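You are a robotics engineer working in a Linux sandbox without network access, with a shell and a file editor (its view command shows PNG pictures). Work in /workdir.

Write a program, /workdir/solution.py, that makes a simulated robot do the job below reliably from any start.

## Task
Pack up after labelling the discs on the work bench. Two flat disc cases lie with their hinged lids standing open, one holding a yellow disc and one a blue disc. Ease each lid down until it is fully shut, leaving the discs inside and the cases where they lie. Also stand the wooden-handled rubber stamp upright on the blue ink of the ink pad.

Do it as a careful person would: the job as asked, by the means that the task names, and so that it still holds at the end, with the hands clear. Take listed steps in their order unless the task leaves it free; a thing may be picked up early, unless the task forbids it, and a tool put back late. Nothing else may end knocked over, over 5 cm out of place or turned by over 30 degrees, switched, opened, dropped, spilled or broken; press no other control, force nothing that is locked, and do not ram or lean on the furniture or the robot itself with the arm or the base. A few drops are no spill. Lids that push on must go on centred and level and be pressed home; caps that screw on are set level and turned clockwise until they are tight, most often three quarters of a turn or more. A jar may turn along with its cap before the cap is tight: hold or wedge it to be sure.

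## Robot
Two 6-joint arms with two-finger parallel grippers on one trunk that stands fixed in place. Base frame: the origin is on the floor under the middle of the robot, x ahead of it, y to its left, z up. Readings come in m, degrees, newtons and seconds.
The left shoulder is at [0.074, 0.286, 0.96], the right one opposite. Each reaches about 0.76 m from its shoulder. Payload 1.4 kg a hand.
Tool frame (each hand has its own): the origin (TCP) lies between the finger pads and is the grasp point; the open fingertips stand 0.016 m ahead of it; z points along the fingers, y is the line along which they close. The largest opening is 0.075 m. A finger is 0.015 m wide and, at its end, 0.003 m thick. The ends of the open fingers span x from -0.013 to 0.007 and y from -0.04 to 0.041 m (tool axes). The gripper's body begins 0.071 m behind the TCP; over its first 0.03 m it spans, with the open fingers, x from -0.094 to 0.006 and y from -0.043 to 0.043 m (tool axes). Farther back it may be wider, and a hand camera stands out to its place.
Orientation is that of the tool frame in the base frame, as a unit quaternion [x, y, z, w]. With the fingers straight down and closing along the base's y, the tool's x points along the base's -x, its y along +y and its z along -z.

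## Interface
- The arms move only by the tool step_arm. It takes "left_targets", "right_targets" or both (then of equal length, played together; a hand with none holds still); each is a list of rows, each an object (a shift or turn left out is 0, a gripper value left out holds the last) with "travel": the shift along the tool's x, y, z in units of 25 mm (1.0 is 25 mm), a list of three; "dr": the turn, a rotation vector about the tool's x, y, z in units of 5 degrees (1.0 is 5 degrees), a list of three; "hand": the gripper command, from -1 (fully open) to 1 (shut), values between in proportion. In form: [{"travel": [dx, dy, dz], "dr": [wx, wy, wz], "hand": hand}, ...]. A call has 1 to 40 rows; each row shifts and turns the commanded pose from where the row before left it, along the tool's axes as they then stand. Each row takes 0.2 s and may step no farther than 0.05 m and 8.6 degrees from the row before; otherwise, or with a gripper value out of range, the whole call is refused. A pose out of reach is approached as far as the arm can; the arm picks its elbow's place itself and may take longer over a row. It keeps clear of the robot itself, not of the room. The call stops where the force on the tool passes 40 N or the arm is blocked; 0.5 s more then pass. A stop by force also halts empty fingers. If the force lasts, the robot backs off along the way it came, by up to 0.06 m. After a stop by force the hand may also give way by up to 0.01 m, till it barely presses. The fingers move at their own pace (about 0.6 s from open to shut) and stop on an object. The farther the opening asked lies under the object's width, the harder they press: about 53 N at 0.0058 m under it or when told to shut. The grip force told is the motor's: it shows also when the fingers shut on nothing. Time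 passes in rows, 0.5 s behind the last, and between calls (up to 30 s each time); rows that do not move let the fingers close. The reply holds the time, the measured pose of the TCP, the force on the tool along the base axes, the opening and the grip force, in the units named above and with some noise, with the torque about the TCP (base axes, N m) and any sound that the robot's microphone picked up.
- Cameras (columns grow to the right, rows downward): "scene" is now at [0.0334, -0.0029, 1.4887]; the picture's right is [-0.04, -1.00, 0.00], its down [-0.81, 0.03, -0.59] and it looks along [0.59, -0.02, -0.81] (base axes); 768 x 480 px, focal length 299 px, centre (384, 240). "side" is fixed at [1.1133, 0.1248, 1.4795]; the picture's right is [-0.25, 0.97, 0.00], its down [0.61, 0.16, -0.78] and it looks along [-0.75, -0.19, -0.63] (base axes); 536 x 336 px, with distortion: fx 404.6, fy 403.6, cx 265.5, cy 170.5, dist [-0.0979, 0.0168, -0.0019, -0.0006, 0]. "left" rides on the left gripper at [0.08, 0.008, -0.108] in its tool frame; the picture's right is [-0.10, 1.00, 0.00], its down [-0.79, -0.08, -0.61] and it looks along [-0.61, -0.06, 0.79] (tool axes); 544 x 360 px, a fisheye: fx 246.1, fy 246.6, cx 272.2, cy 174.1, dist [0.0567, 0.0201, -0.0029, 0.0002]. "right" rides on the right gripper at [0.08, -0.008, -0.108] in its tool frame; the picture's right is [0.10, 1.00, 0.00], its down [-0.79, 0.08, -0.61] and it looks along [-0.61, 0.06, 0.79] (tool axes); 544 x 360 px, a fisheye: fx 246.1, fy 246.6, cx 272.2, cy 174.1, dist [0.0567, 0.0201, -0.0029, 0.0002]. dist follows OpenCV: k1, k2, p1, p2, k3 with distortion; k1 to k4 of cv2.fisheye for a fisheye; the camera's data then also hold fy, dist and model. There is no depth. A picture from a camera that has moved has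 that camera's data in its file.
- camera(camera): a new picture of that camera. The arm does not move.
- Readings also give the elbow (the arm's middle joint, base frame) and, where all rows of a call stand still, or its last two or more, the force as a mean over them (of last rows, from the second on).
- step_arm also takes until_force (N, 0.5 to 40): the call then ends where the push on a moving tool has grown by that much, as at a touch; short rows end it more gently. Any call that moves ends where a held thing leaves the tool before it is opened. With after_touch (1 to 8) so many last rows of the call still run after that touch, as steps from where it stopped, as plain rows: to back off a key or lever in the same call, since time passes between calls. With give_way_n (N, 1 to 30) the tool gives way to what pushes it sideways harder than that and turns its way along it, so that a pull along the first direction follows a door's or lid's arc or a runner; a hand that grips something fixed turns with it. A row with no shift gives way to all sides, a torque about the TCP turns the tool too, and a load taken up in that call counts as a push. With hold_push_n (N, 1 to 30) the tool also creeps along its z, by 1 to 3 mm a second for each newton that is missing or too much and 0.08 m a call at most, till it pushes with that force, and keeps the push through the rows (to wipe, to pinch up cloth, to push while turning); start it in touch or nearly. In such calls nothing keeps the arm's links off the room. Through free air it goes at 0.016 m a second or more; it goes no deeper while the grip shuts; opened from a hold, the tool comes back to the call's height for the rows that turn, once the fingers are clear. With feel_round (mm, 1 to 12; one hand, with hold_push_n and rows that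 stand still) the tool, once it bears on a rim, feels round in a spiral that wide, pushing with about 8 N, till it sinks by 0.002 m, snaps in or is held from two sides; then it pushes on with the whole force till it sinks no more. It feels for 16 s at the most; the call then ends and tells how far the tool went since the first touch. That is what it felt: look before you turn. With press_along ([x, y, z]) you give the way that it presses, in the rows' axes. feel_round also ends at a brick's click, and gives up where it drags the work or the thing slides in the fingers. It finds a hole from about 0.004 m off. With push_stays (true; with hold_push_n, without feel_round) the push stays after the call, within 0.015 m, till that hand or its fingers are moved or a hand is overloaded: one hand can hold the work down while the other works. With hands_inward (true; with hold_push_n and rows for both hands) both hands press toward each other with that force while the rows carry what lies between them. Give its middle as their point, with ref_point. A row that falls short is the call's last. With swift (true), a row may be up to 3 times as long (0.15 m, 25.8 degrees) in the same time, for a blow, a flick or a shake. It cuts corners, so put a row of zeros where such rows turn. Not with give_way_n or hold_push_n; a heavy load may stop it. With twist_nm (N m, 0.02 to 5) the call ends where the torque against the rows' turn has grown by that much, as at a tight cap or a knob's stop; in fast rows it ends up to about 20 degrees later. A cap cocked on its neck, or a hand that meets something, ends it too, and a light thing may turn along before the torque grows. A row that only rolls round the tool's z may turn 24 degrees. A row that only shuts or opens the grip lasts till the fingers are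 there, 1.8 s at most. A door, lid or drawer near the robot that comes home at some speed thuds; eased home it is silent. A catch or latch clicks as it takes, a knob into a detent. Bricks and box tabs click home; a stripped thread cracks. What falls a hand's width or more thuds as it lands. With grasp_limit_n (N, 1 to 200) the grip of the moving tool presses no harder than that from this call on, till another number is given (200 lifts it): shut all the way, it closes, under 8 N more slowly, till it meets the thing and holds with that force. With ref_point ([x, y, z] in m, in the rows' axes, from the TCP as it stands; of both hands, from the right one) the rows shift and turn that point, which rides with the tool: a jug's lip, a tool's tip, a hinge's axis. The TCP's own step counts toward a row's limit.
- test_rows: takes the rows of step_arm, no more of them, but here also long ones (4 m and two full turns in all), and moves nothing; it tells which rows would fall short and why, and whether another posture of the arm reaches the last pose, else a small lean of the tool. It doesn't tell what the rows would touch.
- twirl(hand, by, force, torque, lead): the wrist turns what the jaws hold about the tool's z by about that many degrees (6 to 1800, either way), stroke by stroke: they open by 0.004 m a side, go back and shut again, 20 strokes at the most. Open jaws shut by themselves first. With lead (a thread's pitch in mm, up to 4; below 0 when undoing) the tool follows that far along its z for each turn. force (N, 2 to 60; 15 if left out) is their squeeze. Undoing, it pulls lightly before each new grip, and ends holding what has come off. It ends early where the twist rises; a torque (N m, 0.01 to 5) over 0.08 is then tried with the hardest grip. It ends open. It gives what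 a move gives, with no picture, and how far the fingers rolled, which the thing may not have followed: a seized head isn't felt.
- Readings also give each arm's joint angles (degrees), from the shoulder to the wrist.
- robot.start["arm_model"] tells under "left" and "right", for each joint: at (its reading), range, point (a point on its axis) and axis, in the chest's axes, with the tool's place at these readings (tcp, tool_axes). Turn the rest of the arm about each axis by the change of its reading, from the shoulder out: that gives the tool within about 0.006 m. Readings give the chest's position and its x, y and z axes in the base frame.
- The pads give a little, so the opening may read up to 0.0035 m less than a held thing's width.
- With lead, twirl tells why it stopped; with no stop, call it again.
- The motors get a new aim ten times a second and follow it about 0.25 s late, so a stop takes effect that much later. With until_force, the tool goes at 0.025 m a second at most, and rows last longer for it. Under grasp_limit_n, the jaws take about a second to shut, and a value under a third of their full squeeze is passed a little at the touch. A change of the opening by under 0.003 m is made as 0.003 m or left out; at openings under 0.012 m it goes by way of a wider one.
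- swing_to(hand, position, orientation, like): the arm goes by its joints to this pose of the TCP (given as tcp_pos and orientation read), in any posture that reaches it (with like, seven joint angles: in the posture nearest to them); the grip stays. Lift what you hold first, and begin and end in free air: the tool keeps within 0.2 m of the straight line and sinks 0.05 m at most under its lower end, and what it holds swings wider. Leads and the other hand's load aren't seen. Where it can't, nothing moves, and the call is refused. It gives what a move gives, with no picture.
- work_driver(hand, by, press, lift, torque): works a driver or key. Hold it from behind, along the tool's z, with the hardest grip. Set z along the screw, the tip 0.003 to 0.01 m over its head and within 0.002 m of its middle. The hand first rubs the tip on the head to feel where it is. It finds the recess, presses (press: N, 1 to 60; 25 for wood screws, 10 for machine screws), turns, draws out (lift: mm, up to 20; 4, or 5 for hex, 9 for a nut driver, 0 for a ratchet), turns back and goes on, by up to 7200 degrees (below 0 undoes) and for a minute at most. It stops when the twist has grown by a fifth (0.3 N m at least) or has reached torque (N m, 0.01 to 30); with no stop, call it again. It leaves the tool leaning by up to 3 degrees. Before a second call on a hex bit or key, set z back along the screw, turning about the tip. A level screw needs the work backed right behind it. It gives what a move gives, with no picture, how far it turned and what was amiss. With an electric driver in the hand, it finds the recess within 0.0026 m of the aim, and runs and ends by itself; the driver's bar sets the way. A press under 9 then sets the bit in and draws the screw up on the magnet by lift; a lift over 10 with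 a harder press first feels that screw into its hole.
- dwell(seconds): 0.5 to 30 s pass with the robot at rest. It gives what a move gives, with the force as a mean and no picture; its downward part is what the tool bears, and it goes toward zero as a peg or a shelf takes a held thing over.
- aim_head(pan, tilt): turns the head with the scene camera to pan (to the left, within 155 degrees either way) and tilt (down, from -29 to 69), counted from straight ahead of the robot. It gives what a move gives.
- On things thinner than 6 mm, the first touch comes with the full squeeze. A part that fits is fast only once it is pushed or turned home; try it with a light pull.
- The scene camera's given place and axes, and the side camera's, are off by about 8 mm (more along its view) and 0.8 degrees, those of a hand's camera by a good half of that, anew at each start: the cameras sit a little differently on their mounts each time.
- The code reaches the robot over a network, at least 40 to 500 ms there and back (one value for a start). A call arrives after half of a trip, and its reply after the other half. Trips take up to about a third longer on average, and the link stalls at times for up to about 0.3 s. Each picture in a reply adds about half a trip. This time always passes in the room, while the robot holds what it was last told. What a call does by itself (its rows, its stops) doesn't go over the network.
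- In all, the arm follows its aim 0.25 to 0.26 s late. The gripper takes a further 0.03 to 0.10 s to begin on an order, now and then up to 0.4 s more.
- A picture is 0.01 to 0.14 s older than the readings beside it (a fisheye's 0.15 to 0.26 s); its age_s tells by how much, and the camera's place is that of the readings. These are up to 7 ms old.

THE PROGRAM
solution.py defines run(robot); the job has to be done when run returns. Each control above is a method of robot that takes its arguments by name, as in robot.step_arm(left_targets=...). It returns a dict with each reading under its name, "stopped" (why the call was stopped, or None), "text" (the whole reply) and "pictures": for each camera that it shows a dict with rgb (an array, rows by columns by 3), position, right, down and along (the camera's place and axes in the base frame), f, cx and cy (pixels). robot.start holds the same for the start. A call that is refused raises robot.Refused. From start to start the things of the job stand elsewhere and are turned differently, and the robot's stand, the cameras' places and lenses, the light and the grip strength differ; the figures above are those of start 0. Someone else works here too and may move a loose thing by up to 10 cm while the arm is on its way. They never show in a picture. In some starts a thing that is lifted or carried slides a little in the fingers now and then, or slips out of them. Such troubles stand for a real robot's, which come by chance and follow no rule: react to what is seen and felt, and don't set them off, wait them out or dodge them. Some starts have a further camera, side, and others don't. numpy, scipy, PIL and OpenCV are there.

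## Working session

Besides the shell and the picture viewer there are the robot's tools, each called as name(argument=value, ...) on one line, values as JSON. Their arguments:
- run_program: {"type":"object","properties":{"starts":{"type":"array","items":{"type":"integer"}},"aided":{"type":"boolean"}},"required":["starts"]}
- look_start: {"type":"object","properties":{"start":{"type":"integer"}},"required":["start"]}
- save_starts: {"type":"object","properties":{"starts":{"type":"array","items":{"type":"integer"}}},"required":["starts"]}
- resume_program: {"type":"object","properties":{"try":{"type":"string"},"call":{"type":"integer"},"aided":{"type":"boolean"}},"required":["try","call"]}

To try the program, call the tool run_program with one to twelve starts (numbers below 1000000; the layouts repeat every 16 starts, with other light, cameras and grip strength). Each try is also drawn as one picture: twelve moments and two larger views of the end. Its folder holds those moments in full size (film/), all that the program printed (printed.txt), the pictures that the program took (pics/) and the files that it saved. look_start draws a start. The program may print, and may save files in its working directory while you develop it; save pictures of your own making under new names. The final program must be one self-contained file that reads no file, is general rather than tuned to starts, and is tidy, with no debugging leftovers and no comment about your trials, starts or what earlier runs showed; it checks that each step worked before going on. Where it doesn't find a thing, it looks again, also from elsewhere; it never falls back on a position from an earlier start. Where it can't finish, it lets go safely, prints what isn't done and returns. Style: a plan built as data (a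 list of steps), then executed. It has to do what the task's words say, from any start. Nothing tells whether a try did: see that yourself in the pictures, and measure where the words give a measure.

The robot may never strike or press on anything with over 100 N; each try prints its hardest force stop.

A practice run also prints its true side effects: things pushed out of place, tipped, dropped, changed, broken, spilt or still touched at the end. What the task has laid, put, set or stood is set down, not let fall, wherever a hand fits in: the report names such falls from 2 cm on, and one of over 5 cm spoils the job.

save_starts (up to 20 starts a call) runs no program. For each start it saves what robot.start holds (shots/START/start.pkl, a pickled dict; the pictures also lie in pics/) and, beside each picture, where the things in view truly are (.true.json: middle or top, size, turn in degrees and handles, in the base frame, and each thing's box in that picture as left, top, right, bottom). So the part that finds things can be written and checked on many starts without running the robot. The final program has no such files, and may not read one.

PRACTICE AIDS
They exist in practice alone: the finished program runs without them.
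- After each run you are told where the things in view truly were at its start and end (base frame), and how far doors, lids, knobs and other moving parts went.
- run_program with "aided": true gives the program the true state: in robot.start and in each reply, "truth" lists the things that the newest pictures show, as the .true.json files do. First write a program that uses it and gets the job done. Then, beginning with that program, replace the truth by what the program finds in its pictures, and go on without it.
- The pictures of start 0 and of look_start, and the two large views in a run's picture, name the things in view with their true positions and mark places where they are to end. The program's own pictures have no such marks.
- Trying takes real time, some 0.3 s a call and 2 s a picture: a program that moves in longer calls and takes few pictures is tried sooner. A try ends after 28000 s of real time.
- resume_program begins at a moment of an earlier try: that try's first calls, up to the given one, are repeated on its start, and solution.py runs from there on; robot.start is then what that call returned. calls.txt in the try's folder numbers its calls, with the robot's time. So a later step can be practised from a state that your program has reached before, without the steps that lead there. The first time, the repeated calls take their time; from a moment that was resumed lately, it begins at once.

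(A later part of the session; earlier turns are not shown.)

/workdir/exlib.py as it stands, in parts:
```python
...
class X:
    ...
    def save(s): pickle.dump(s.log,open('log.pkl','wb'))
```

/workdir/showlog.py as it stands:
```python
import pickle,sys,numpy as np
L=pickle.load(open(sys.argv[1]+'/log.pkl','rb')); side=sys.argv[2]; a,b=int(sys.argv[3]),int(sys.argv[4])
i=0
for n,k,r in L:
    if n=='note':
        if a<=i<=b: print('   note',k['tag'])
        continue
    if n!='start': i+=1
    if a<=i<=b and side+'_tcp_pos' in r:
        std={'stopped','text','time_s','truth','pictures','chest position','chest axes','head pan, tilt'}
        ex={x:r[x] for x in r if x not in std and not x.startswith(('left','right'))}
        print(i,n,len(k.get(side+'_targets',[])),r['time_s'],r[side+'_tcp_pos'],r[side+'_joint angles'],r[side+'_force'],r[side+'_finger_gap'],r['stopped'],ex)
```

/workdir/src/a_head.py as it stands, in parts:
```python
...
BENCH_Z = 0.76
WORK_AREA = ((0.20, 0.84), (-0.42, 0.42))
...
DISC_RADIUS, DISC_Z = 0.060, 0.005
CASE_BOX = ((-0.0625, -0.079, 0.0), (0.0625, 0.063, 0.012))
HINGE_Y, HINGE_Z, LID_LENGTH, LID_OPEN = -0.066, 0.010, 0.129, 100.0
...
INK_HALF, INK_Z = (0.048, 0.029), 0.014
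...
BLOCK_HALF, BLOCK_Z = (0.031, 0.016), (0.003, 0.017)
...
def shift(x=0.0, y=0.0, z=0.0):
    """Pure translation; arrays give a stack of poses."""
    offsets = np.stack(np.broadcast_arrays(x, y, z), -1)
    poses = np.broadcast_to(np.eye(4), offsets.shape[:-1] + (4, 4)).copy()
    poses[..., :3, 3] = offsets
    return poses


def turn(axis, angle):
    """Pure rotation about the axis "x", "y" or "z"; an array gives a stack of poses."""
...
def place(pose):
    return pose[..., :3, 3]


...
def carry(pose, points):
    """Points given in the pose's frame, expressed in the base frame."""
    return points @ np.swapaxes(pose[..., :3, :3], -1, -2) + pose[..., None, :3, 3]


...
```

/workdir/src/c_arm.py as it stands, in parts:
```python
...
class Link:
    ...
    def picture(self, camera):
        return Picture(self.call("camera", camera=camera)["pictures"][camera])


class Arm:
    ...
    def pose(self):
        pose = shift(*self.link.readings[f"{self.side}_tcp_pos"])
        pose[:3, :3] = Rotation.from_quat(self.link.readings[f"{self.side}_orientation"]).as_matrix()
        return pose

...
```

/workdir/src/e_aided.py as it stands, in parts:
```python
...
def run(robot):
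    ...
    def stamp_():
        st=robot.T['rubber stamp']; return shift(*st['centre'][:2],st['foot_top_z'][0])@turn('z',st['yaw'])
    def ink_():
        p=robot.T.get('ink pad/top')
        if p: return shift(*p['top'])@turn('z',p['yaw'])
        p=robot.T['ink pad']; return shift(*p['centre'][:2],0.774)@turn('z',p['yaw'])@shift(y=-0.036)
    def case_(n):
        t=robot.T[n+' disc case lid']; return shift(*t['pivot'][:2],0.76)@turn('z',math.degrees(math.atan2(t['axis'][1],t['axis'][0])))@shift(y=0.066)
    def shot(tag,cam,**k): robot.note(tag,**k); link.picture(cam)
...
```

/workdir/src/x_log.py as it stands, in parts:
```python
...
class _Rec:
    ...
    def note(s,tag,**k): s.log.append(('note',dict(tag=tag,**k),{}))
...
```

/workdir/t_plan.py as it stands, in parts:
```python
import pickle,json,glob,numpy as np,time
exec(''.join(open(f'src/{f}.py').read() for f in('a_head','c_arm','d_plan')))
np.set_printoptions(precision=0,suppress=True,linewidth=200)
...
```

```bash
cd /workdir; cat runs/009_start4/rep.txt | cut -c1-150; for s in 1 3 5 7 10 12; do echo == $s; grep -E "^(grip|lifted|before0|over0|down)" runs/009_start$s/rep.txt | sed 's/knob_in_tool/kit/; s/F \[[^]]*\]//' ; done; python3 showlog.py runs/009_start2 right 24 26
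```

```text
pre 64.5 knob_in_tool [13.7  2.7 84.6] tilt 0 foot 0.76 gap 0.0746 lag [ 3.6 -1.6  5.5] F [0.5, -0.5, 1.6] [] el 104.9
pre 68.0 knob_in_tool [ 4.5  1.3 32.1] tilt 0 foot 0.76 gap 0.0746 lag [3.1 0.4 7.1] F [0.2, -1.0, 2.4] [] el 106.7
pre 71.0 knob_in_tool [-5.   0.1 -2.4] tilt 0 foot 0.76 gap 0.0746 lag [ 1.1 -3.   3.7] F [-3.3, -4.2, 2.2] [] el 105.9
grip 73.4 knob_in_tool [  3.8 -41.5  73. ] tilt 89 foot 0.759 gap 0.0 lag [ 1.9 -1.9  4.7] F [-2.7, -2.1, 1.4] [] el 105.6
lifted 77.1 knob_in_tool [ 29.3 -44.6  89.7] tilt 89 foot 0.759 gap 0.0 lag [-1.7 -2.9 -8.2] F [-0.8, 0.1, -2.7] [] el 102.8
before0 82.0 knob_in_tool [107.4 277.6 -27.1] tilt 89 foot 0.759 gap 0.0 lag [-1.7  2.7  7.6] F [0.2, -1.0, 0.7] [] el 84.7
before 83.0 knob_in_tool [107.4 278.  -27.8] tilt 89 foot 0.759 gap 0.0 lag [-1.4  2.3  7.4] F [-3.9, -1.4, 0.4] [] el 84.7
over0 85.3 knob_in_tool [ 193.   285.4 -167.7] tilt 89 foot 0.759 gap 0.0 lag [-0.6  3.6  9.9] F [-12.6, -5.9, 2.1] [] el 57.1
over 89.9 knob_in_tool [ 182.8  287.9 -172.9] tilt 89 foot 0.759 gap 0.0 lag [-0.9  2.9  5.7] F [-7.7, -2.4, 0.7] [] el 58.0
== 1
grip 71.1 kit [-4.9 -6.1 -4.8] tilt 5 foot 0.76 gap 0.0285 lag [-1.2 -0.6  3.2]  [] el 102.7
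lifted 74.7 kit [-4.  -6.1 -3.7] tilt 4 foot 0.793 gap 0.0285 lag [ -4.3  -3.  -10.6]  [] el 99.2
before0 76.1 kit [-5.6 -5.5 -4.3] tilt 5 foot 0.796 gap 0.0285 lag [-2.8  1.1  2.6]  [] el 94.2
over0 79.3 kit [-5.4 -4.8 -3.7] tilt 5 foot 0.796 gap 0.0285 lag [-2.4  2.5  3.2]  [] el 63.7
down 94.7 kit [-5.7 -5.7 -3.8] tilt 6 foot 0.774 gap 0.0285 lag [ 3.3  2.7 19.2]  [] el 65.1
== 3
grip 71.1 kit [-6.6  5.4 -3.6] tilt 4 foot 0.76 gap 0.0295 lag [ 1.4 -1.6  2.2]  [] el 149.9
lifted 74.5 kit [-5.8  5.2 -2.6] tilt 5 foot 0.793 gap 0.0295 lag [-3.3  2.5 -5.8]  [] el 145.5
before0 78.1 kit [-6.9  2.9 -2.5] tilt 4 foot 0.795 gap 0.0295 lag [-4.3  0.7  1. ]  [] el 99.5
over0 81.3 kit [-6.8  2.3 -1.7] tilt 4 foot 0.796 gap 0.0295 lag [-2.1 -0.4  2.6]  [] el 65.3
down 94.5 kit [-7.7  3.  -1.8] tilt 3 foot 0.774 gap 0.0295 lag [ 4.2 -3.8 18.7]  [] el 66.1
== 5
grip 71.5 kit [-4.8  0.9 -3.8] tilt 0 foot 0.76 gap 0.03 lag [-1.8 -1.   1.4]  [] el 119.3
lifted 75.0 kit [-3.8  0.6 -3.1] tilt 1 foot 0.792 gap 0.03 lag [ -3.   -4.2 -13.2]  [] el 117.0
before0 79.2 kit [-6.   1.6 -4.5] tilt 0 foot 0.796 gap 0.03 lag [-2.7  0.1  0.3]  [] el 85.2
over0 82.4 kit [-6.   1.1 -3.7] tilt 0 foot 0.796 gap 0.03 lag [-4.6  2.   0.7]  [] el 58.9
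down 96.2 kit [-7.3  1.9 -4.8] tilt 1 foot 0.774 gap 0.03 lag [ 3.7  3.2 19.1]  [] el 56.9
== 7
grip 64.7 kit [-4.7  5.6 -3. ] tilt 1 foot 0.76 gap 0.0291 lag [0.3 0.8 3.6]  [] el 115.4
lifted 67.9 kit [-4.2  4.7 -2.7] tilt 3 foot 0.792 gap 0.0291 lag [ -3.1   2.9 -11.4]  [] el 112.6
before0 70.0 kit [-4.5  2.8 -2.6] tilt 2 foot 0.796 gap 0.0291 lag [-2.5 -0.9  2.6]  [] el 91.3
over0 72.8 kit [-5.2  2.2 -2.1] tilt 1 foot 0.796 gap 0.0291 lag [-1.9 -1.3  3.4]  [] el 62.4
down 85.1 kit [-5.3  3.  -2.7] tilt 1 foot 0.774 gap 0.0291 lag [ 4.5 -3.4 18.4]  [] el 61.8
== 10
grip 75.9 kit [-6.8 -1.9 -5.5] tilt 2 foot 0.76 gap 0.029 lag [ 2.  -1.5  4.8]  [] el 120.8
lifted 79.5 kit [-7.7 -3.3 -5. ] tilt 1 foot 0.796 gap 0.029 lag [-2.5  0.9 -6.1]  [] el 115.6
before0 82.5 kit [-6.7 -1.8 -4.1] tilt 2 foot 0.797 gap 0.029 lag [0.7 2.9 2. ]  [] el 90.5
over0 85.7 kit [-6.1 -0.8 -4. ] tilt 2 foot 0.797 gap 0.029 lag [0.7 1.3 2.5]  [] el 64.4
down 98.9 kit [-6.9 -1.  -4.2] tilt 3 foot 0.774 gap 0.029 lag [ 3.7 -1.2 17.4]  [] el 67.5
== 12
grip 80.0 kit [-6.8  2.9 -5.3] tilt 1 foot 0.76 gap 0.0292 lag [-1.1 -2.1  1.9]  [] el 100.8
lifted 84.0 kit [-6.5  3.8 -4.3] tilt 1 foot 0.796 gap 0.0292 lag [-2.8  2.2 -9.3]  [] el 95.8
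before0 88.0 kit [-9.8  1.2 -8.9] tilt 4 foot 0.801 gap 0.0289 lag [-3.2 -2.3  1.8]  [] el 86.3
over0 91.7 kit [-10.1   0.2  -9.2] tilt 4 foot 0.803 gap 0.0289 lag [-2.6 -1.2  3.4]  [] el 55.9
down 109.2 kit [-10.4   1.1 -10.2] tilt 8 foot 0.773 gap 0.0286 lag [ 2.4 -5.1 16.3]  [] el 54.7
25 step_arm 28 53.9 [0.3375, -0.2538, 0.9981] [-4.9, 10.8, 0.0, 91.9, 87.5, 51.5, -79.3] [1.1, -1.1, 0.2] 0.075 None {}
```

View /workdir/runs/009_start4/film.png

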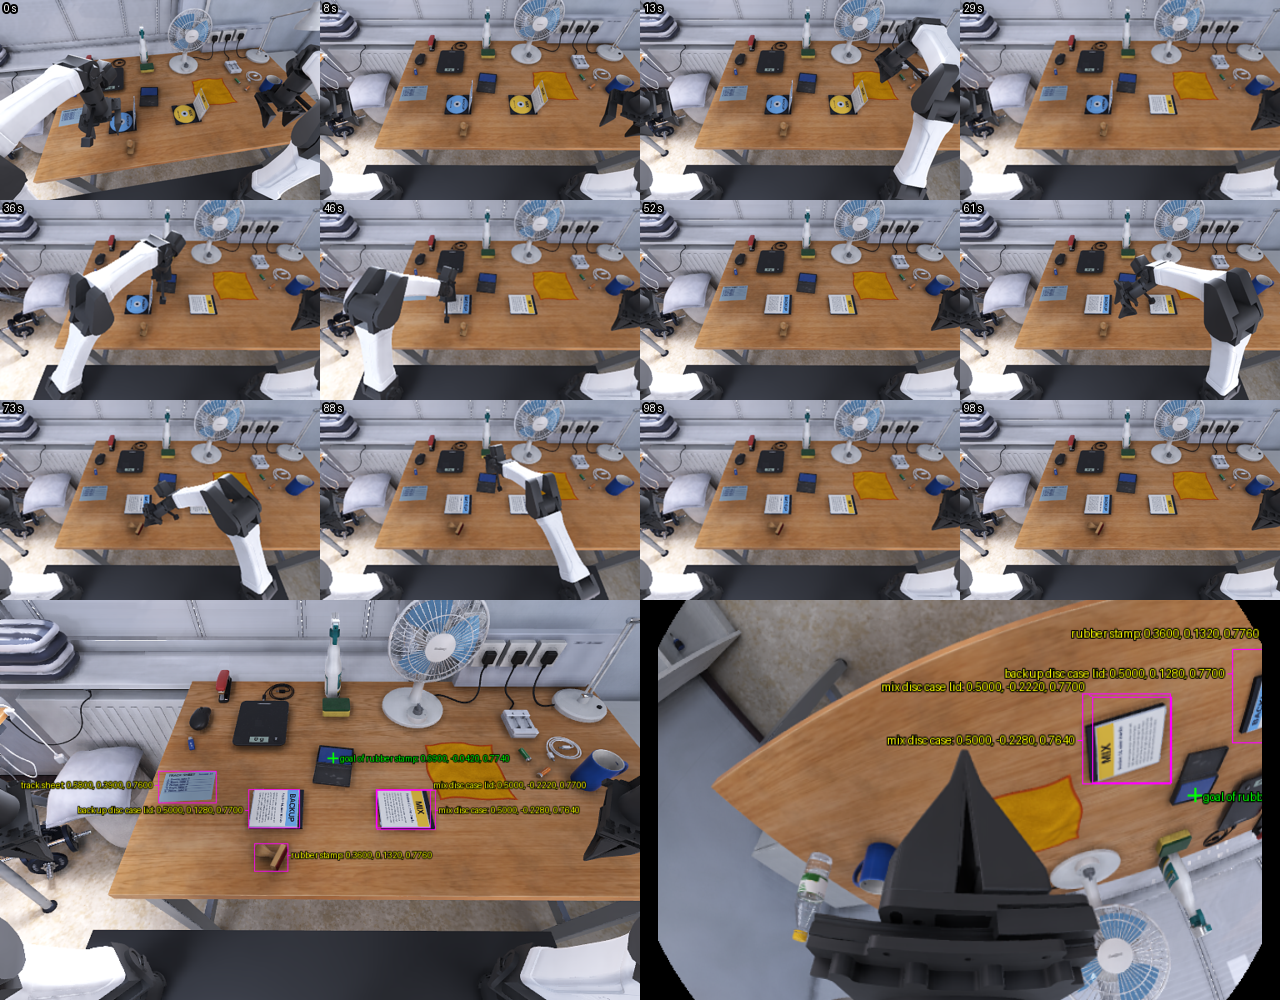

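```bash
cd /workdir; cat > data.py <<'E'
import pickle,glob,numpy as np
def shots(run):
    """yield (tag, note, picture data, readings, truth) of a logged run"""
    L=pickle.load(open(run+'/log.pkl','rb')); T={}; rd={}; note=None; out=[]
    for n,k,r in L:
        if n=='note': note=k; continue
        for t in r.get('truth',[]) or []: T[t['name']+('/top' if 'top' in t else '')]=t
        rd.update({a:b for a,b in r.items() if a.startswith(('left_','right_','time'))})
        if n=='camera':
            out.append(dict(tag=note['tag'] if note else None,note=note,cam=k['camera'],pic=r['pictures'][k['camera']],rd=dict(rd),T=dict(T),run=run)); note=None
    return out
E
python3 - <<'E'
from data import *
from PIL import Image
S=shots('runs/009_start4'); A=[s for s in S if s['tag'] in('pre','held')]
S=shots('runs/009_start7'); A+=[s for s in S if s['tag'] in('lid_hover','lid_start','before','over','down','after')]
M=Image.new('RGB',(544*3,360*4))
for i,s in enumerate(A[:12]): M.paste(Image.fromarray(s['pic']['rgb']),((i%3)*544,(i//3)*360))
M.save('pics/a.png')
E
```

```text
(no output)
```

View /workdir/pics/a.png

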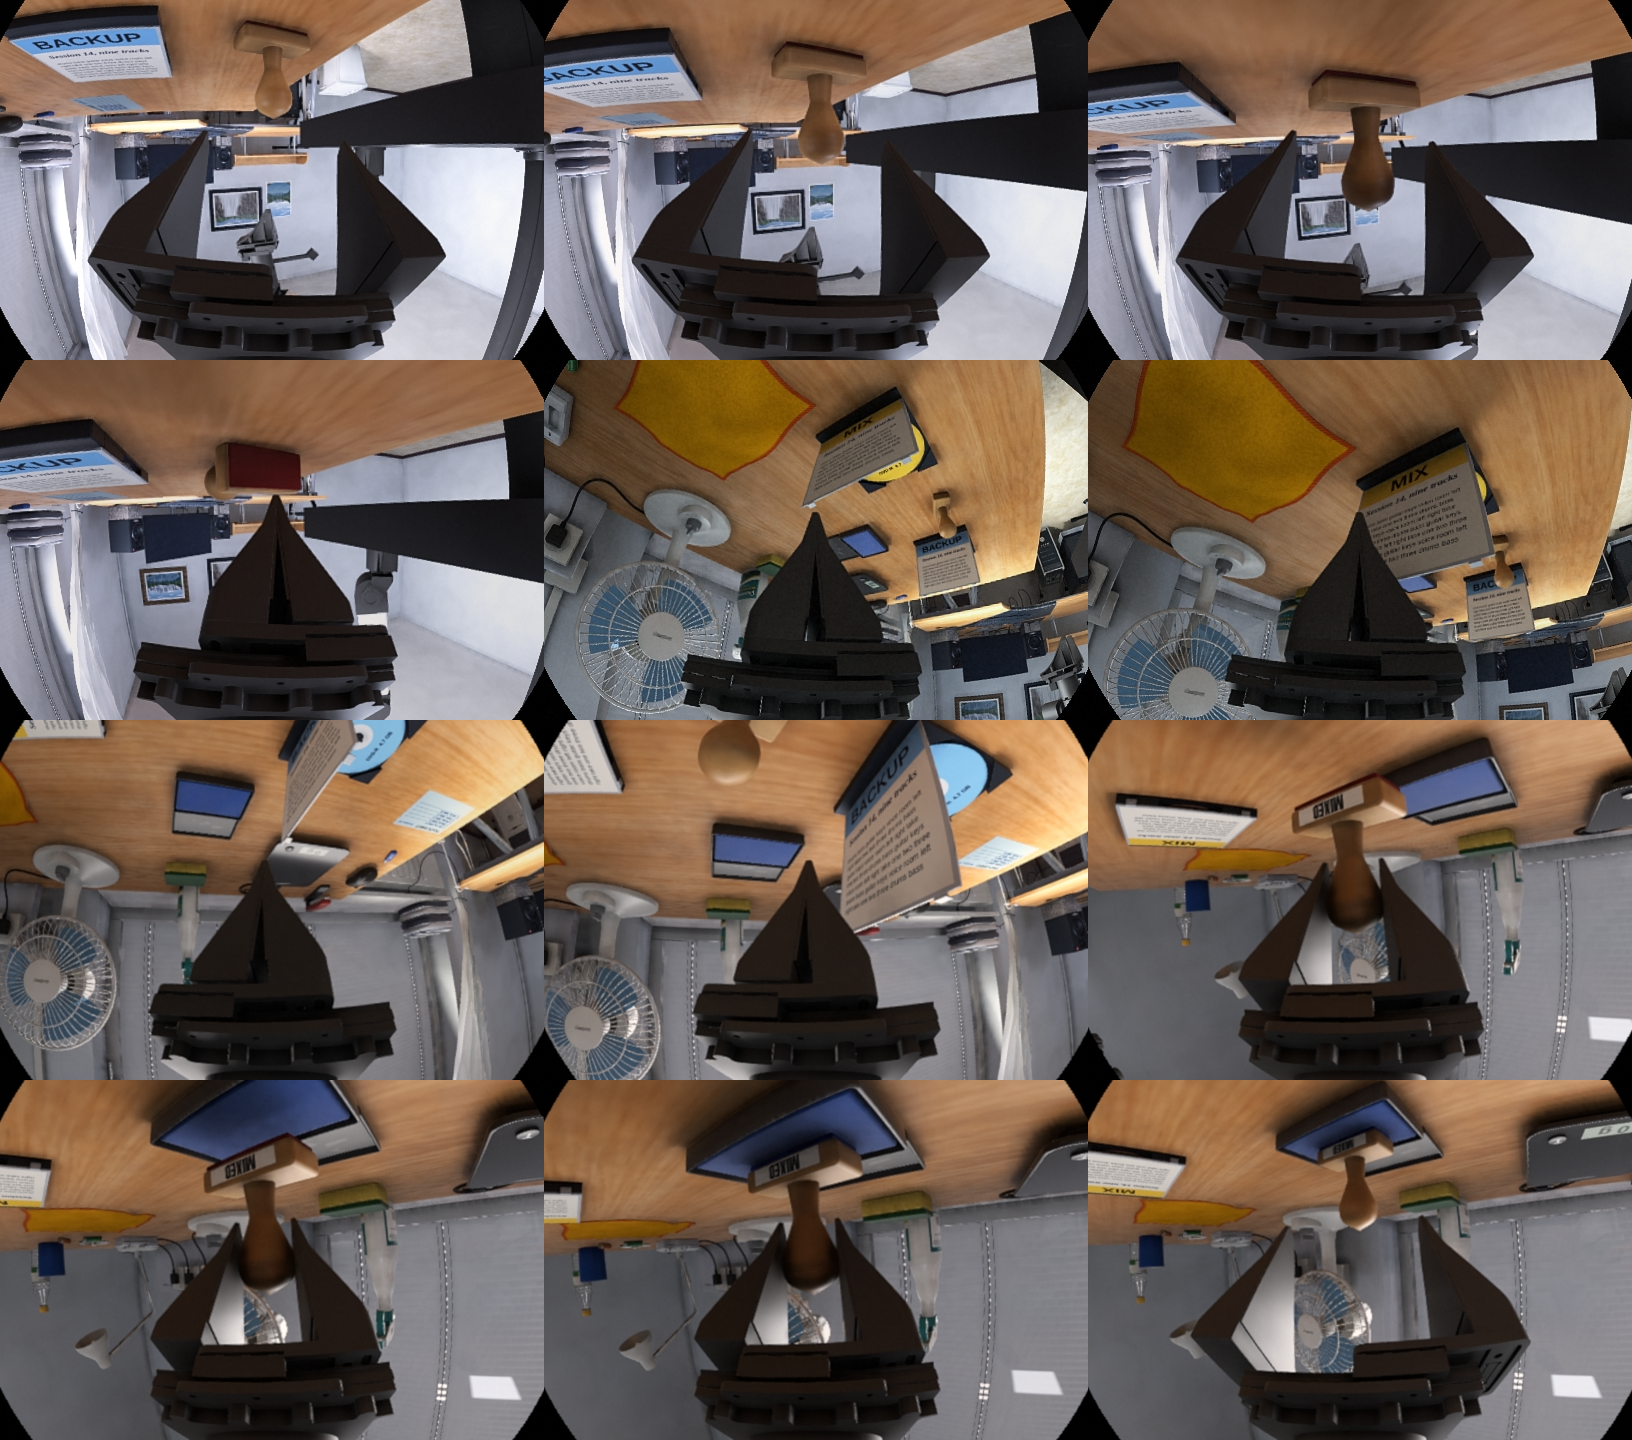

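```bash
cd /workdir/src; cat > b_vision.py <<'E'
# ---------------------------------------------------------------- pictures

BINS = 24


def ramp(value, low, high):
    return np.clip((value - low) / (high - low), 0.0, 1.0)


class Picture:
    """A picture with its lens, and maps of the evidence for edges of each kind and direction."""

    def __init__(self, data):
        self.rgb = np.asarray(data["rgb"], np.float32)
        self.height, self.width = self.rgb.shape[:2]
        self.eye = np.array(data["position"], float)
        self.axes = np.array([data["right"], data["down"], data["along"]], float)
        self.focal = np.array([data["f"], data.get("fy", data["f"])], float)
        self.centre = np.array([data["cx"], data["cy"]], float)
        self.fisheye = data.get("model") == "fisheye"
        dist = np.r_[data.get("dist", []), np.zeros(5)]
        self.dist = dist[:4] if self.fisheye else dist[[0, 1, 4]]
        self.maps = {}

    def radius(self, angle):
        """Distance from the picture's centre, in focal lengths, of a ray this far off axis."""
        r = angle if self.fisheye else np.tan(np.minimum(angle, 1.2))
        return r * (1 + sum(k * r ** (2 * i + 2) for i, k in enumerate(self.dist)))

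    def project(self, points):
        local = (points - self.eye) @ self.axes.T
        off = np.maximum(np.hypot(local[..., 0], local[..., 1]), 1e-9)
        scale = self.radius(np.arctan2(off, local[..., 2])) / off
        return self.centre + self.focal * local[..., :2] * scale[..., None]

    def ray(self, pixel):
        flat = (np.asarray(pixel, float) - self.centre) / self.focal
        off = max(np.linalg.norm(flat), 1e-9)
        angles = np.linspace(0, 1.5 if self.fisheye else 1.1, 600)
        angle = np.interp(off, np.maximum.accumulate(self.radius(angles)), angles)
        return np.r_[flat / off * math.sin(angle), math.cos(angle)] @ self.axes

    def shows(self, points, border=0):
        pixels = self.project(points)
        return ((pixels >= border) & (pixels <= (self.width - 1 - border, self.height - 1 - border))).all(-1)

    def colours(self, points):
        u, v = np.clip(np.rint(self.project(points)), 0, (self.width - 1, self.height - 1)).astype(int).T
        return self.rgb[v, u]

    def evidence(self, cue):
        """For each outward direction, how much each pixel looks like an edge of this kind."""
        if cue not in self.maps:
            smooth = cv2.GaussianBlur(self.rgb, (0, 0), 0.8)
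            red, green, blue = np.moveaxis(smooth, -1, 0)
            inside = None
            if cue == "ink":
                layers = 5 * np.sqrt(np.maximum(blue - np.maximum(red, green), 0) + 25)[..., None]
                inside = ramp((blue - np.maximum(red, green)) / (blue + 25), 0.1, 0.22)
            elif cue == "bright":
                layers = 3 * np.sqrt(smooth.max(-1, keepdims=True) + 10)
            else:
                layers = 20 * np.log(smooth + 20)
            if cue == "wood":
                inside = (ramp((red - blue) / (red + blue + 20), 0.05, 0.15)
                          * ramp((red - green) / np.maximum(red - blue, 1), 0.12, 0.24)
                          * ramp((green - blue) / np.maximum(red - blue, 1), 0.1, 0.25))
            self.maps[cue] = edge_maps(layers, inside, signed=cue in ("ink", "bright"))
        return self.maps[cue]

    def blank(self, cue, points):
        """Ignore this kind of edge on and around the hull of the points."""
        mask = np.zeros((self.height, self.width), np.uint8)
        cv2.fillConvexPoly(mask, cv2.convexHull(np.rint(self.project(points)).astype(np.int32)), 1)
        self.evidence(cue)[:, cv2.dilate(mask, np.ones((7, 7), np.uint8)) > 0] = 0


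def edge_maps(layers, inside, signed):
    """Edge strength by direction, levelled to the local contrast and gated by the inner colour."""
    height, width = layers.shape[:2]
    dx, dy = (cv2.Sobel(layers, cv2.CV_32F, *order, scale=1 / 8).reshape(layers.shape) for order in ((1, 0), (0, 1)))
    xx, xy, yy = (dx * dx).mean(-1), (dx * dy).mean(-1), (dy * dy).mean(-1)
    contrast = np.sqrt(cv2.GaussianBlur(xx + yy, (0, 0), 1.6) + 0.5) * 1.35
    maps = np.empty((BINS, height, width), np.float32)
    for k in range(BINS):
        c, s = math.cos(2 * math.pi * k / BINS), math.sin(2 * math.pi * k / BINS)
        across = np.sqrt(np.maximum(c * c * xx + 2 * c * s * xy + s * s * yy, 0))
        along = np.sqrt(np.maximum(s * s * xx - 2 * c * s * xy + c * c * yy, 0))
        if signed:
            across = -(c * dx + s * dy)[..., 0]
        maps[k] = np.clip((across - 0.8 * along) / contrast, 0, None)
        if inside is not None:
            maps[k] *= cv2.warpAffine(inside, np.float32([[1, 0, 2 * c], [0, 1, 2 * s]]), (width, height))
    return maps


# ---------------------------------------------------------------- outlines of the things

# Samples along edges in a thing's own frame: each with its outward normal across the line of
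# sight and the length that it stands for.
Outline = namedtuple("Outline", "points normals lengths")
Model = namedtuple("Model", "outline cue middle")


def joined(*outlines):
    return Outline(*(np.concatenate(part) for part in zip(*outlines)))


def kept(outline, keep):
    return Outline(*(part[keep] for part in outline))


def lines(starts, ends, middle, eye, spacing):
    """Outline of straight edges whose outer side faces away from the middle."""
    counts = np.ceil(np.linalg.norm(ends - starts, axis=1) / spacing).astype(int)
    edge = np.repeat(np.arange(len(counts)), counts)
    pieces = ((ends - starts) / counts[:, None])[edge]
    points = starts[edge] + (np.arange(len(edge)) - (np.cumsum(counts) - counts)[edge] + 0.5)[:, None] * pieces
    sight = points - eye
    normals = np.cross(pieces, sight / np.linalg.norm(sight, axis=1, keepdims=True))
    lengths = np.linalg.norm(normals, axis=1) + 1e-9
    outward = np.sign(np.sum(normals * (points - middle), 1))
    return Outline(points, normals * (outward / lengths)[:, None], lengths)


def loop(corners, eye, spacing):
    corners = np.asarray(corners, float)
    return lines(corners, np.roll(corners, -1, 0), corners.mean(0), eye, spacing)


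def rectangle(x, y, z):
    return np.array([(x[0], y[0], z), (x[1], y[0], z), (x[1], y[1], z), (x[0], y[1], z)], float)


def prism(plan, low, high, eye, spacing):
    """Silhouette and level creases of an upright prism on a convex, anticlockwise plan."""
    under, over = (np.c_[plan, np.full(len(plan), z)] for z in (low, high))
    run = np.roll(plan, -1, 0) - plan
    facing = run[:, 1] * (eye[0] - plan[:, 0]) - run[:, 0] * (eye[1] - plan[:, 1]) > 0
    lower, upper, posts = facing | (eye[2] < low), facing | (eye[2] > high), facing != np.roll(facing, 1)
    return lines(np.r_[under[lower], over[upper], under[posts]],
                 np.r_[np.roll(under, -1, 0)[lower], np.roll(over, -1, 0)[upper], over[posts]],
                 (under + over).mean(0) / 2, eye, spacing)


def behind_box(points, eye, low, high):
    sight = eye - points
    sight[sight == 0] = 1e-9
    near, far = (np.asarray(low) - points) / sight, (np.asarray(high) - points) / sight
    return np.maximum(np.minimum(near, far).max(1), 0) < np.minimum(np.maximum(near, far).min(1), 1)


HANDLE_Z = np.array([0.017, 0.022, 0.027, 0.032, 0.036, 0.040, 0.044, 0.048, 0.052, 0.056, 0.0615])
HANDLE_R = np.array([0.0088, 0.0084, 0.008, 0.0076, 0.0078, 0.009, 0.0105, 0.012, 0.0134, 0.0146, 0.0155])
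BLOCK_PLAN = np.array([(0.031, 0.0135), (0.0285, 0.016), (-0.0285, 0.016), (-0.031, 0.0135),
                       (-0.031, -0.0135), (-0.0285, -0.016), (0.0285, -0.016), (0.031, -0.0135)])


def stamp_outline(eye):
    """The block as a prism, the handle as the envelope of balls along its axis."""
    spacing = max(0.002, np.linalg.norm(eye) / 250)
    centres = np.outer(HANDLE_Z, (0, 0, 1))
    sight = centres[-1] - eye
    first = np.cross(sight, (0, 1e-6, 1))
    second = np.cross(first, sight)
    first, second = first / np.linalg.norm(first), second / np.linalg.norm(second)
    angles = np.linspace(0, 2 * np.pi, int(2 * np.pi * HANDLE_R[-1] / spacing), endpoint=False)
    spokes = np.outer(np.cos(angles), first) + np.outer(np.sin(angles), second)
    knob = Outline(centres[-1] + HANDLE_R[-1] * spokes, spokes, np.full(len(spokes), spacing))
    slope = np.clip(np.gradient(HANDLE_R, HANDLE_Z) / max(second[2], 1e-3), -0.9, 0.9)[:, None]
    flanks = [centres + HANDLE_R[:, None] * (side * np.sqrt(1 - slope ** 2) * first - slope * second)
              for side in (-1, 1)]
    parts = [lines(flank[:-1], flank[1:], centres[5], eye, spacing) for flank in flanks]
    outline = joined(knob, *parts, prism(BLOCK_PLAN, *BLOCK_Z, eye, spacing))
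    rays = outline.points - eye
    rays /= np.linalg.norm(rays, axis=1, keepdims=True)
    misses = np.linalg.norm(np.cross(rays[:, None], centres - eye), axis=-1)
    covered = (misses < HANDLE_R - 0.0007).any(1) & ((outline.points[:, 2] > BLOCK_Z[1]) | (eye[2] > BLOCK_Z[1]))
    return kept(outline, ~covered & ~behind_box(outline.points, eye, (-0.029, -0.014, 0.004), (0.029, 0.014, 0.016)))


def ink_outline(eye):
    x, y = INK_HALF
    return loop(rectangle((-x, x), (-y, y), 0), eye, max(0.003, np.linalg.norm(eye) / 200))


def disc_outline(eye):
    angles = np.linspace(0, 2 * np.pi, 60, endpoint=False)
    return loop(np.c_[DISC_RADIUS * np.cos(angles), DISC_RADIUS * np.sin(angles), np.full(60, DISC_Z)], eye, 1.0)


def open_case_outline(eye):
    """Tray and disc, as far as the standing lid leaves them in sight, and the lid."""
    (x0, y0, _), (x1, y1, _) = CASE_BOX
    spacing = max(0.004, np.linalg.norm(eye) / 150)
    lid = shift(0, HINGE_Y, HINGE_Z) @ turn("x", LID_OPEN)
    flat = joined(prism(rectangle((x0, x1), (y0, y1), 0)[:, :2], 0.0, 0.008, eye, spacing), disc_outline(eye))
    from_lid = np.linalg.inv(lid)
    hidden = behind_box(carry(from_lid, flat.points), carry(from_lid, eye[None])[0],
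                        (x0, 0.004, -0.001), (x1, LID_LENGTH, 0.001))
    return joined(kept(flat, ~hidden), loop(carry(lid, rectangle((-0.06, 0.06), (0.005, 0.125), 0)), eye, spacing))


STAMP = Model(stamp_outline, "wood", (0.0, 0.0, 0.035))
INK = Model(ink_outline, "ink", (0.0, 0.0, 0.0))
DISC = Model(disc_outline, "bright", (0.0, 0.0, DISC_Z))
OPEN_CASE = Model(open_case_outline, "plain", (0.0, -0.04, 0.03))


# ---------------------------------------------------------------- fitting outlines to pictures

Match = namedtuple("Match", "score pose")


def trace(picture, model, pose):
    """The outline at a pose: base-frame points, pixels, pixel normals, direction bins, weights."""
    outline = model.outline(carry(np.linalg.inv(pose), picture.eye[None])[0])
    points = carry(pose, outline.points)
    pixels = picture.project(points)
    normals = picture.project(points + 1e-4 * outline.normals @ pose[:3, :3].T) - pixels
    normals /= np.linalg.norm(normals, axis=1, keepdims=True) + 1e-12
    bins = np.rint(np.arctan2(normals[:, 1], normals[:, 0]) * BINS / (2 * np.pi)).astype(int) % BINS
    return points, pixels, normals, bins, outline.lengths / outline.lengths.sum()


def slide(picture, model, seeds, reach, on_bench, slop=1, count=4):
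    """The best matches among the seed poses, each slid over the picture by up to reach metres."""
    kernel, pad = np.ones((2 * slop + 1,) * 2, np.uint8), 160
    maps = np.array([np.pad(cv2.blur(cv2.dilate(layer, kernel), (3, 3)), pad)
                     for layer in picture.evidence(model.cue)])
    matches = []
    for seed in seeds:
        middle = place(seed @ shift(*model.middle))
        distance = np.linalg.norm(middle - picture.eye)
        span = int(min(pad // 2, reach * picture.focal[0] / distance + 1))
        if not picture.shows(middle, -span):
            continue
        _, pixels, _, bins, weights = trace(picture, model, seed)
        scores = np.zeros((2 * span + 1, 2 * span + 1), np.float32)
        corners = np.rint(pixels).astype(int) + pad - span
        usable = ((corners >= 0) & (corners + 2 * span < maps.shape[:0:-1])).all(1)
        for (u, v), k, weight in zip(corners[usable], bins[usable], weights[usable].astype(np.float32)):
            scores += weight * maps[k, v:v + 2 * span + 1, u:u + 2 * span + 1]
        v, u = np.unravel_index(scores.argmax(), scores.shape)
        ray = picture.ray(picture.project(middle) + (u - span, v - span))
        if on_bench:
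            distance = (middle[2] - picture.eye[2]) / min(ray[2], -0.05)
        matches.append(Match(float(scores[v, u]), shift(*(picture.eye + distance * ray - middle)) @ seed))
    return sorted(matches, key=lambda match: -match.score)[:count]


def refine(picture, model, pose, prior, freedom):
    """Polish a match by random search on the edge evidence across its outline.

    freedom holds how far the pose may be from the prior one: three shifts and three turns.
    """
    rng = np.random.default_rng(0)
    maps = picture.evidence(model.cue)
    freedom = np.r_[freedom[:3], np.radians(freedom[3:])] + 1e-7
    offsets = np.arange(-12, 12.01, 0.25)
    for softness in (1.5, 0.6, 0.25):
        middle = place(pose @ shift(*model.middle))
        points, pixels, normals, bins, weights = trace(picture, model, pose)
        u, v = np.moveaxis(pixels[:, None] + offsets[:, None] * normals[:, None], -1, 0)
        rows = np.clip(v, 0, picture.height - 1) + bins[:, None] * picture.height
        profiles = cv2.remap(maps.reshape(-1, picture.width), u.astype(np.float32), rows.astype(np.float32),
                             cv2.INTER_LINEAR) * ((v >= 0) & (v < picture.height)).astype(np.float32)
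        profiles = cv2.GaussianBlur(profiles, (33, 1), softness * 4)
        motions = [np.broadcast_to(axis, points.shape) for axis in np.eye(3)]
        motions += [np.cross(axis, points - middle) for axis in np.eye(3)]
        rates = np.array([np.sum((picture.project(points + 1e-4 * motion) - pixels) * normals, 1) * 1e4
                          for motion in motions])
        astray = np.r_[middle - place(prior @ shift(*model.middle)),
                       Rotation.from_matrix(pose[:3, :3] @ prior[:3, :3].T).as_rotvec()]
        best = np.zeros(6)
        spread = np.linalg.inv((rates * weights) @ rates.T / (1.2 * softness) ** 2 + np.diag(freedom ** -2.0))
        for _ in range(7):
            trials = best + rng.standard_normal((400, 6)) @ np.linalg.cholesky(spread).T
            trials[0] = best
            columns = np.clip(np.rint((trials @ rates + 12) * 4).astype(int), 0, len(offsets) - 1)
            scores = profiles[np.arange(len(points)), columns] @ weights
            order = np.argsort(0.004 * (((trials + astray) / freedom) ** 2).sum(1) - scores)
            best, score = trials[order[0]], float(scores[order[0]])
            spread = 0.3 * spread + 0.7 * np.cov(trials[order[:40]].T)
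        change = shift(*(middle + best[:3]))
        change[:3, :3] = Rotation.from_rotvec(best[3:]).as_matrix()
        pose = change @ shift(*-middle) @ pose
    return Match(score, pose)


ON_BENCH = (0.05, 0.05, 0.0, 0.0, 0.0, 30.0)


def search_bench(picture, model, attitudes, cell, count=6):
    """Matches anywhere in the work area for a thing resting in one of these attitudes."""
    (x0, x1), (y0, y1) = WORK_AREA
    seeds = [shift(x, y, BENCH_Z) @ attitude for x in np.arange(x0 + cell / 2, x1, cell)
             for y in np.arange(y0 + cell / 2, y1, cell) for attitude in attitudes]
    matches = [refine(picture, model, match.pose, match.pose, ON_BENCH)
               for match in slide(picture, model, seeds, 0.55 * cell, True, count=count)]
    return sorted(matches, key=lambda match: -match.score)


def search_near(picture, model, expected, reach, turns=(0,), tilt=4.0):
    """The best match, free in all six ways, around where a hand camera should see the thing."""
    middle = place(expected @ shift(*model.middle))
    sight = (middle - picture.eye) / np.linalg.norm(middle - picture.eye)
    seeds = [shift(*(depth * sight + middle)) @ turn("z", angle) @ shift(*-middle) @ expected
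             for depth in np.linspace(-reach, reach, 1 + 2 * round(reach / 0.012)) for angle in turns]
    freedom = (reach, reach, reach, tilt, tilt, 6.0 + max(turns))
    matches = [refine(picture, model, match.pose, expected, freedom)
               for match in slide(picture, model, seeds, reach, False, slop=2)]
    return max(matches, key=lambda match: match.score, default=Match(0.0, expected))


E
cd ..; cat > vt.py <<'E'
import time,sys,json,glob,pickle
from data import *
from PIL import Image
exec(''.join(open(f'src/{f}.py').read() for f in('a_head','b_vision','c_arm','d_plan')))
np.set_printoptions(precision=1,suppress=True,linewidth=200)
def t_stamp(T):
    st=T['rubber stamp']; 
    if st['tilt']>60:
        return None
    return shift(*st['handles'][0])@turn('z',st['yaw'])@shift(z=-0.061)
def t_ink(T):
    p=T.get('ink pad/top')
    if p: return shift(*p['top'])@turn('z',p['yaw'])
    p=T['ink pad']; return shift(*p['centre'][:2],0.774)@turn('z',p['yaw'])@shift(y=-0.036)
def t_case(T,n):
    t=T[n+' disc case lid']; return shift(*t['pivot'][:2],0.76)@turn('z',math.degrees(math.atan2(t['axis'][1],t['axis'][0])))@shift(y=0.066)
def toolpose(s,side=None):
    side=side or s['cam']; P=shift(*s['rd'][side+'_tcp_pos']); P[:3,:3]=Rotation.from_quat(s['rd'][side+'_orientation']).as_matrix(); return P
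def draw(pic,items,size=300,text=''):
    px=[trace(pic,m,p)[1] for m,p in items]; a=np.concatenate(px); c=(a.min(0)+a.max(0))/2; h=(a.max(0)-a.min(0)).max()*0.62+4; k=size/2/h
    M=np.float32([[k,0,size/2-k*c[0]],[0,k,size/2-k*c[1]]])
    im=cv2.warpAffine(pic.rgb.astype(np.uint8),M,(size,size),flags=cv2.INTER_CUBIC)
    for p in a: cv2.circle(im,tuple(np.rint(M@[*p,1]).astype(int)),1,(0,255,0),-1)
    cv2.putText(im,text,(2,12),0,0.42,(255,255,255),1)
    return im
def sheet(ims,cols,name='pics/a.png'):
    ims=list(ims)+[ims[0]*0]*(-len(ims)%cols)
    Image.fromarray(np.vstack([np.hstack(ims[i:i+cols]) for i in range(0,len(ims),cols)])).save(name)
def rv(A,B): return Rotation.from_matrix(A[:3,:3]@B[:3,:3].T).as_rotvec(degrees=True)
E
cat > v1.py <<'E'
from vt import *
ims=[]
for run in sorted(glob.glob('runs/009_*')):
    for s in shots(run):
        if s['tag']=='pre' and s['note']['d'] in(0.075,0.0) or s['tag']=='lifted':
            tr=t_stamp(s['T'])
            if tr is None: continue
            pic=Picture(s['pic']); t=time.time()
            m=search_near(pic,STAMP,shift(0.01,-0.01,0.003)@tr@turn('z',7),0.025,(-12,0,12))
            kit=place(np.linalg.inv(toolpose(s))@m.pose@shift(z=0.061))*1000
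            print(run[-7:],s['tag'],'%.2f'%m.score,'kit',kit,'err',1000*place(m.pose@shift(z=.061))-1000*place(tr@shift(z=.061)),rv(m.pose,tr),'%.1fs'%(time.time()-t))
            ims.append(draw(pic,[(STAMP,m.pose)],260,run[-7:]+' %.2f'%m.score))
sheet(ims,6)
E
python3 v1.py
```

```text
_start1 pre 0.51 kit [ 6.5  4.7 86.6] err [2.2 5.2 4.1] [-0.1 -2.3 -3.9] 0.3s
_start1 pre 0.48 kit [-8.4  6.5 -1.1] err [4.7 5.5 0.3] [ 2.5 -3.1 -1.5] 0.3s
_start1 lifted 0.48 kit [-8.8  0.9  3.4] err [ 9.1  5.8 -2. ] [ 5.4 -1.6 -3.1] 0.3s
start10 pre 0.58 kit [-1.5  2.4 93.6] err [ -3.  -12.9   1.1] [ 0.7 -2.9 -1.8] 0.3s
start10 pre 0.56 kit [-18.9  -0.7   8. ] err [ -6.1 -17.4   1.2] [ 2.9 -2.1 -2.9] 0.2s
start10 lifted 0.50 kit [-21.3  -4.1   7.5] err [ -5.3 -17.7   0.5] [ 3.  -2.5 -4. ] 0.3s
start12 pre 0.59 kit [ 1.9 -4.1 94.2] err [14.7  5.3  4.1] [-0.8 -3.3  3.4] 0.3s
start12 pre 0.56 kit [-15.2  -2.1   4.5] err [11.9  4.8  4.6] [-1.4 -3.7  4.5] 0.3s
start12 lifted 0.54 kit [-21.   -4.1  18.3] err [26.7  8.4  0.5] [-0.9  9.1  2.7] 0.3s
_start3 pre 0.49 kit [ 0.1 -6.6 79.8] err [-5.5 -4.8 11.5] [-1.2 -2.   1.6] 0.3s
_start3 pre 0.50 kit [-13.7 -10.3  -8.1] err [-8.1 -7.5  9.1] [-4.4 -4.1 -2.4] 0.2s
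_start3 lifted 0.49 kit [-14.5  -5.1  -7.7] err [-7.5 -7.6  9.8] [ 0.4  2.1 -1. ] 0.2s
_start4 pre 0.60 kit [ 7.3  0.  91.1] err [-0.1  9.3  2.1] [ 2.  -7.   0.2] 0.2s
_start4 pre 0.53 kit [-15.1   5.5   7.6] err [-9.3 11.6  3.6] [ 0.6 -6.6 -0.6] 0.2s
_start5 pre 0.47 kit [ 7.7  0.3 94.5] err [10.2  4.8 -1. ] [ 1.6 -4.4  1.5] 0.2s
_start5 pre 0.52 kit [-14.1   2.2   9.5] err [12.7  8.2 -0. ] [ 0.  -2.4  1. ] 0.2s
_start5 lifted 0.43 kit [-12.7   3.2   7.5] err [11.4  8.3  1. ] [-0.2 -3.8  1.4] 0.2s
_start7 pre 0.51 kit [11.4 -6.3 84.7] err [-3.1 -4.3  2.2] [0.6 0.5 1.7] 0.3s
_start7 pre 0.56 kit [-9.4 -8.7 -3.1] err [-5.3 -6.5  3. ] [-2.6 -1.9  0.2] 0.2s
_start7 lifted 0.54 kit [-4.8 -3.3 -4.1] err [-6.3 -4.9  1.4] [-1.7  0.4  1.8] 0.2s
```

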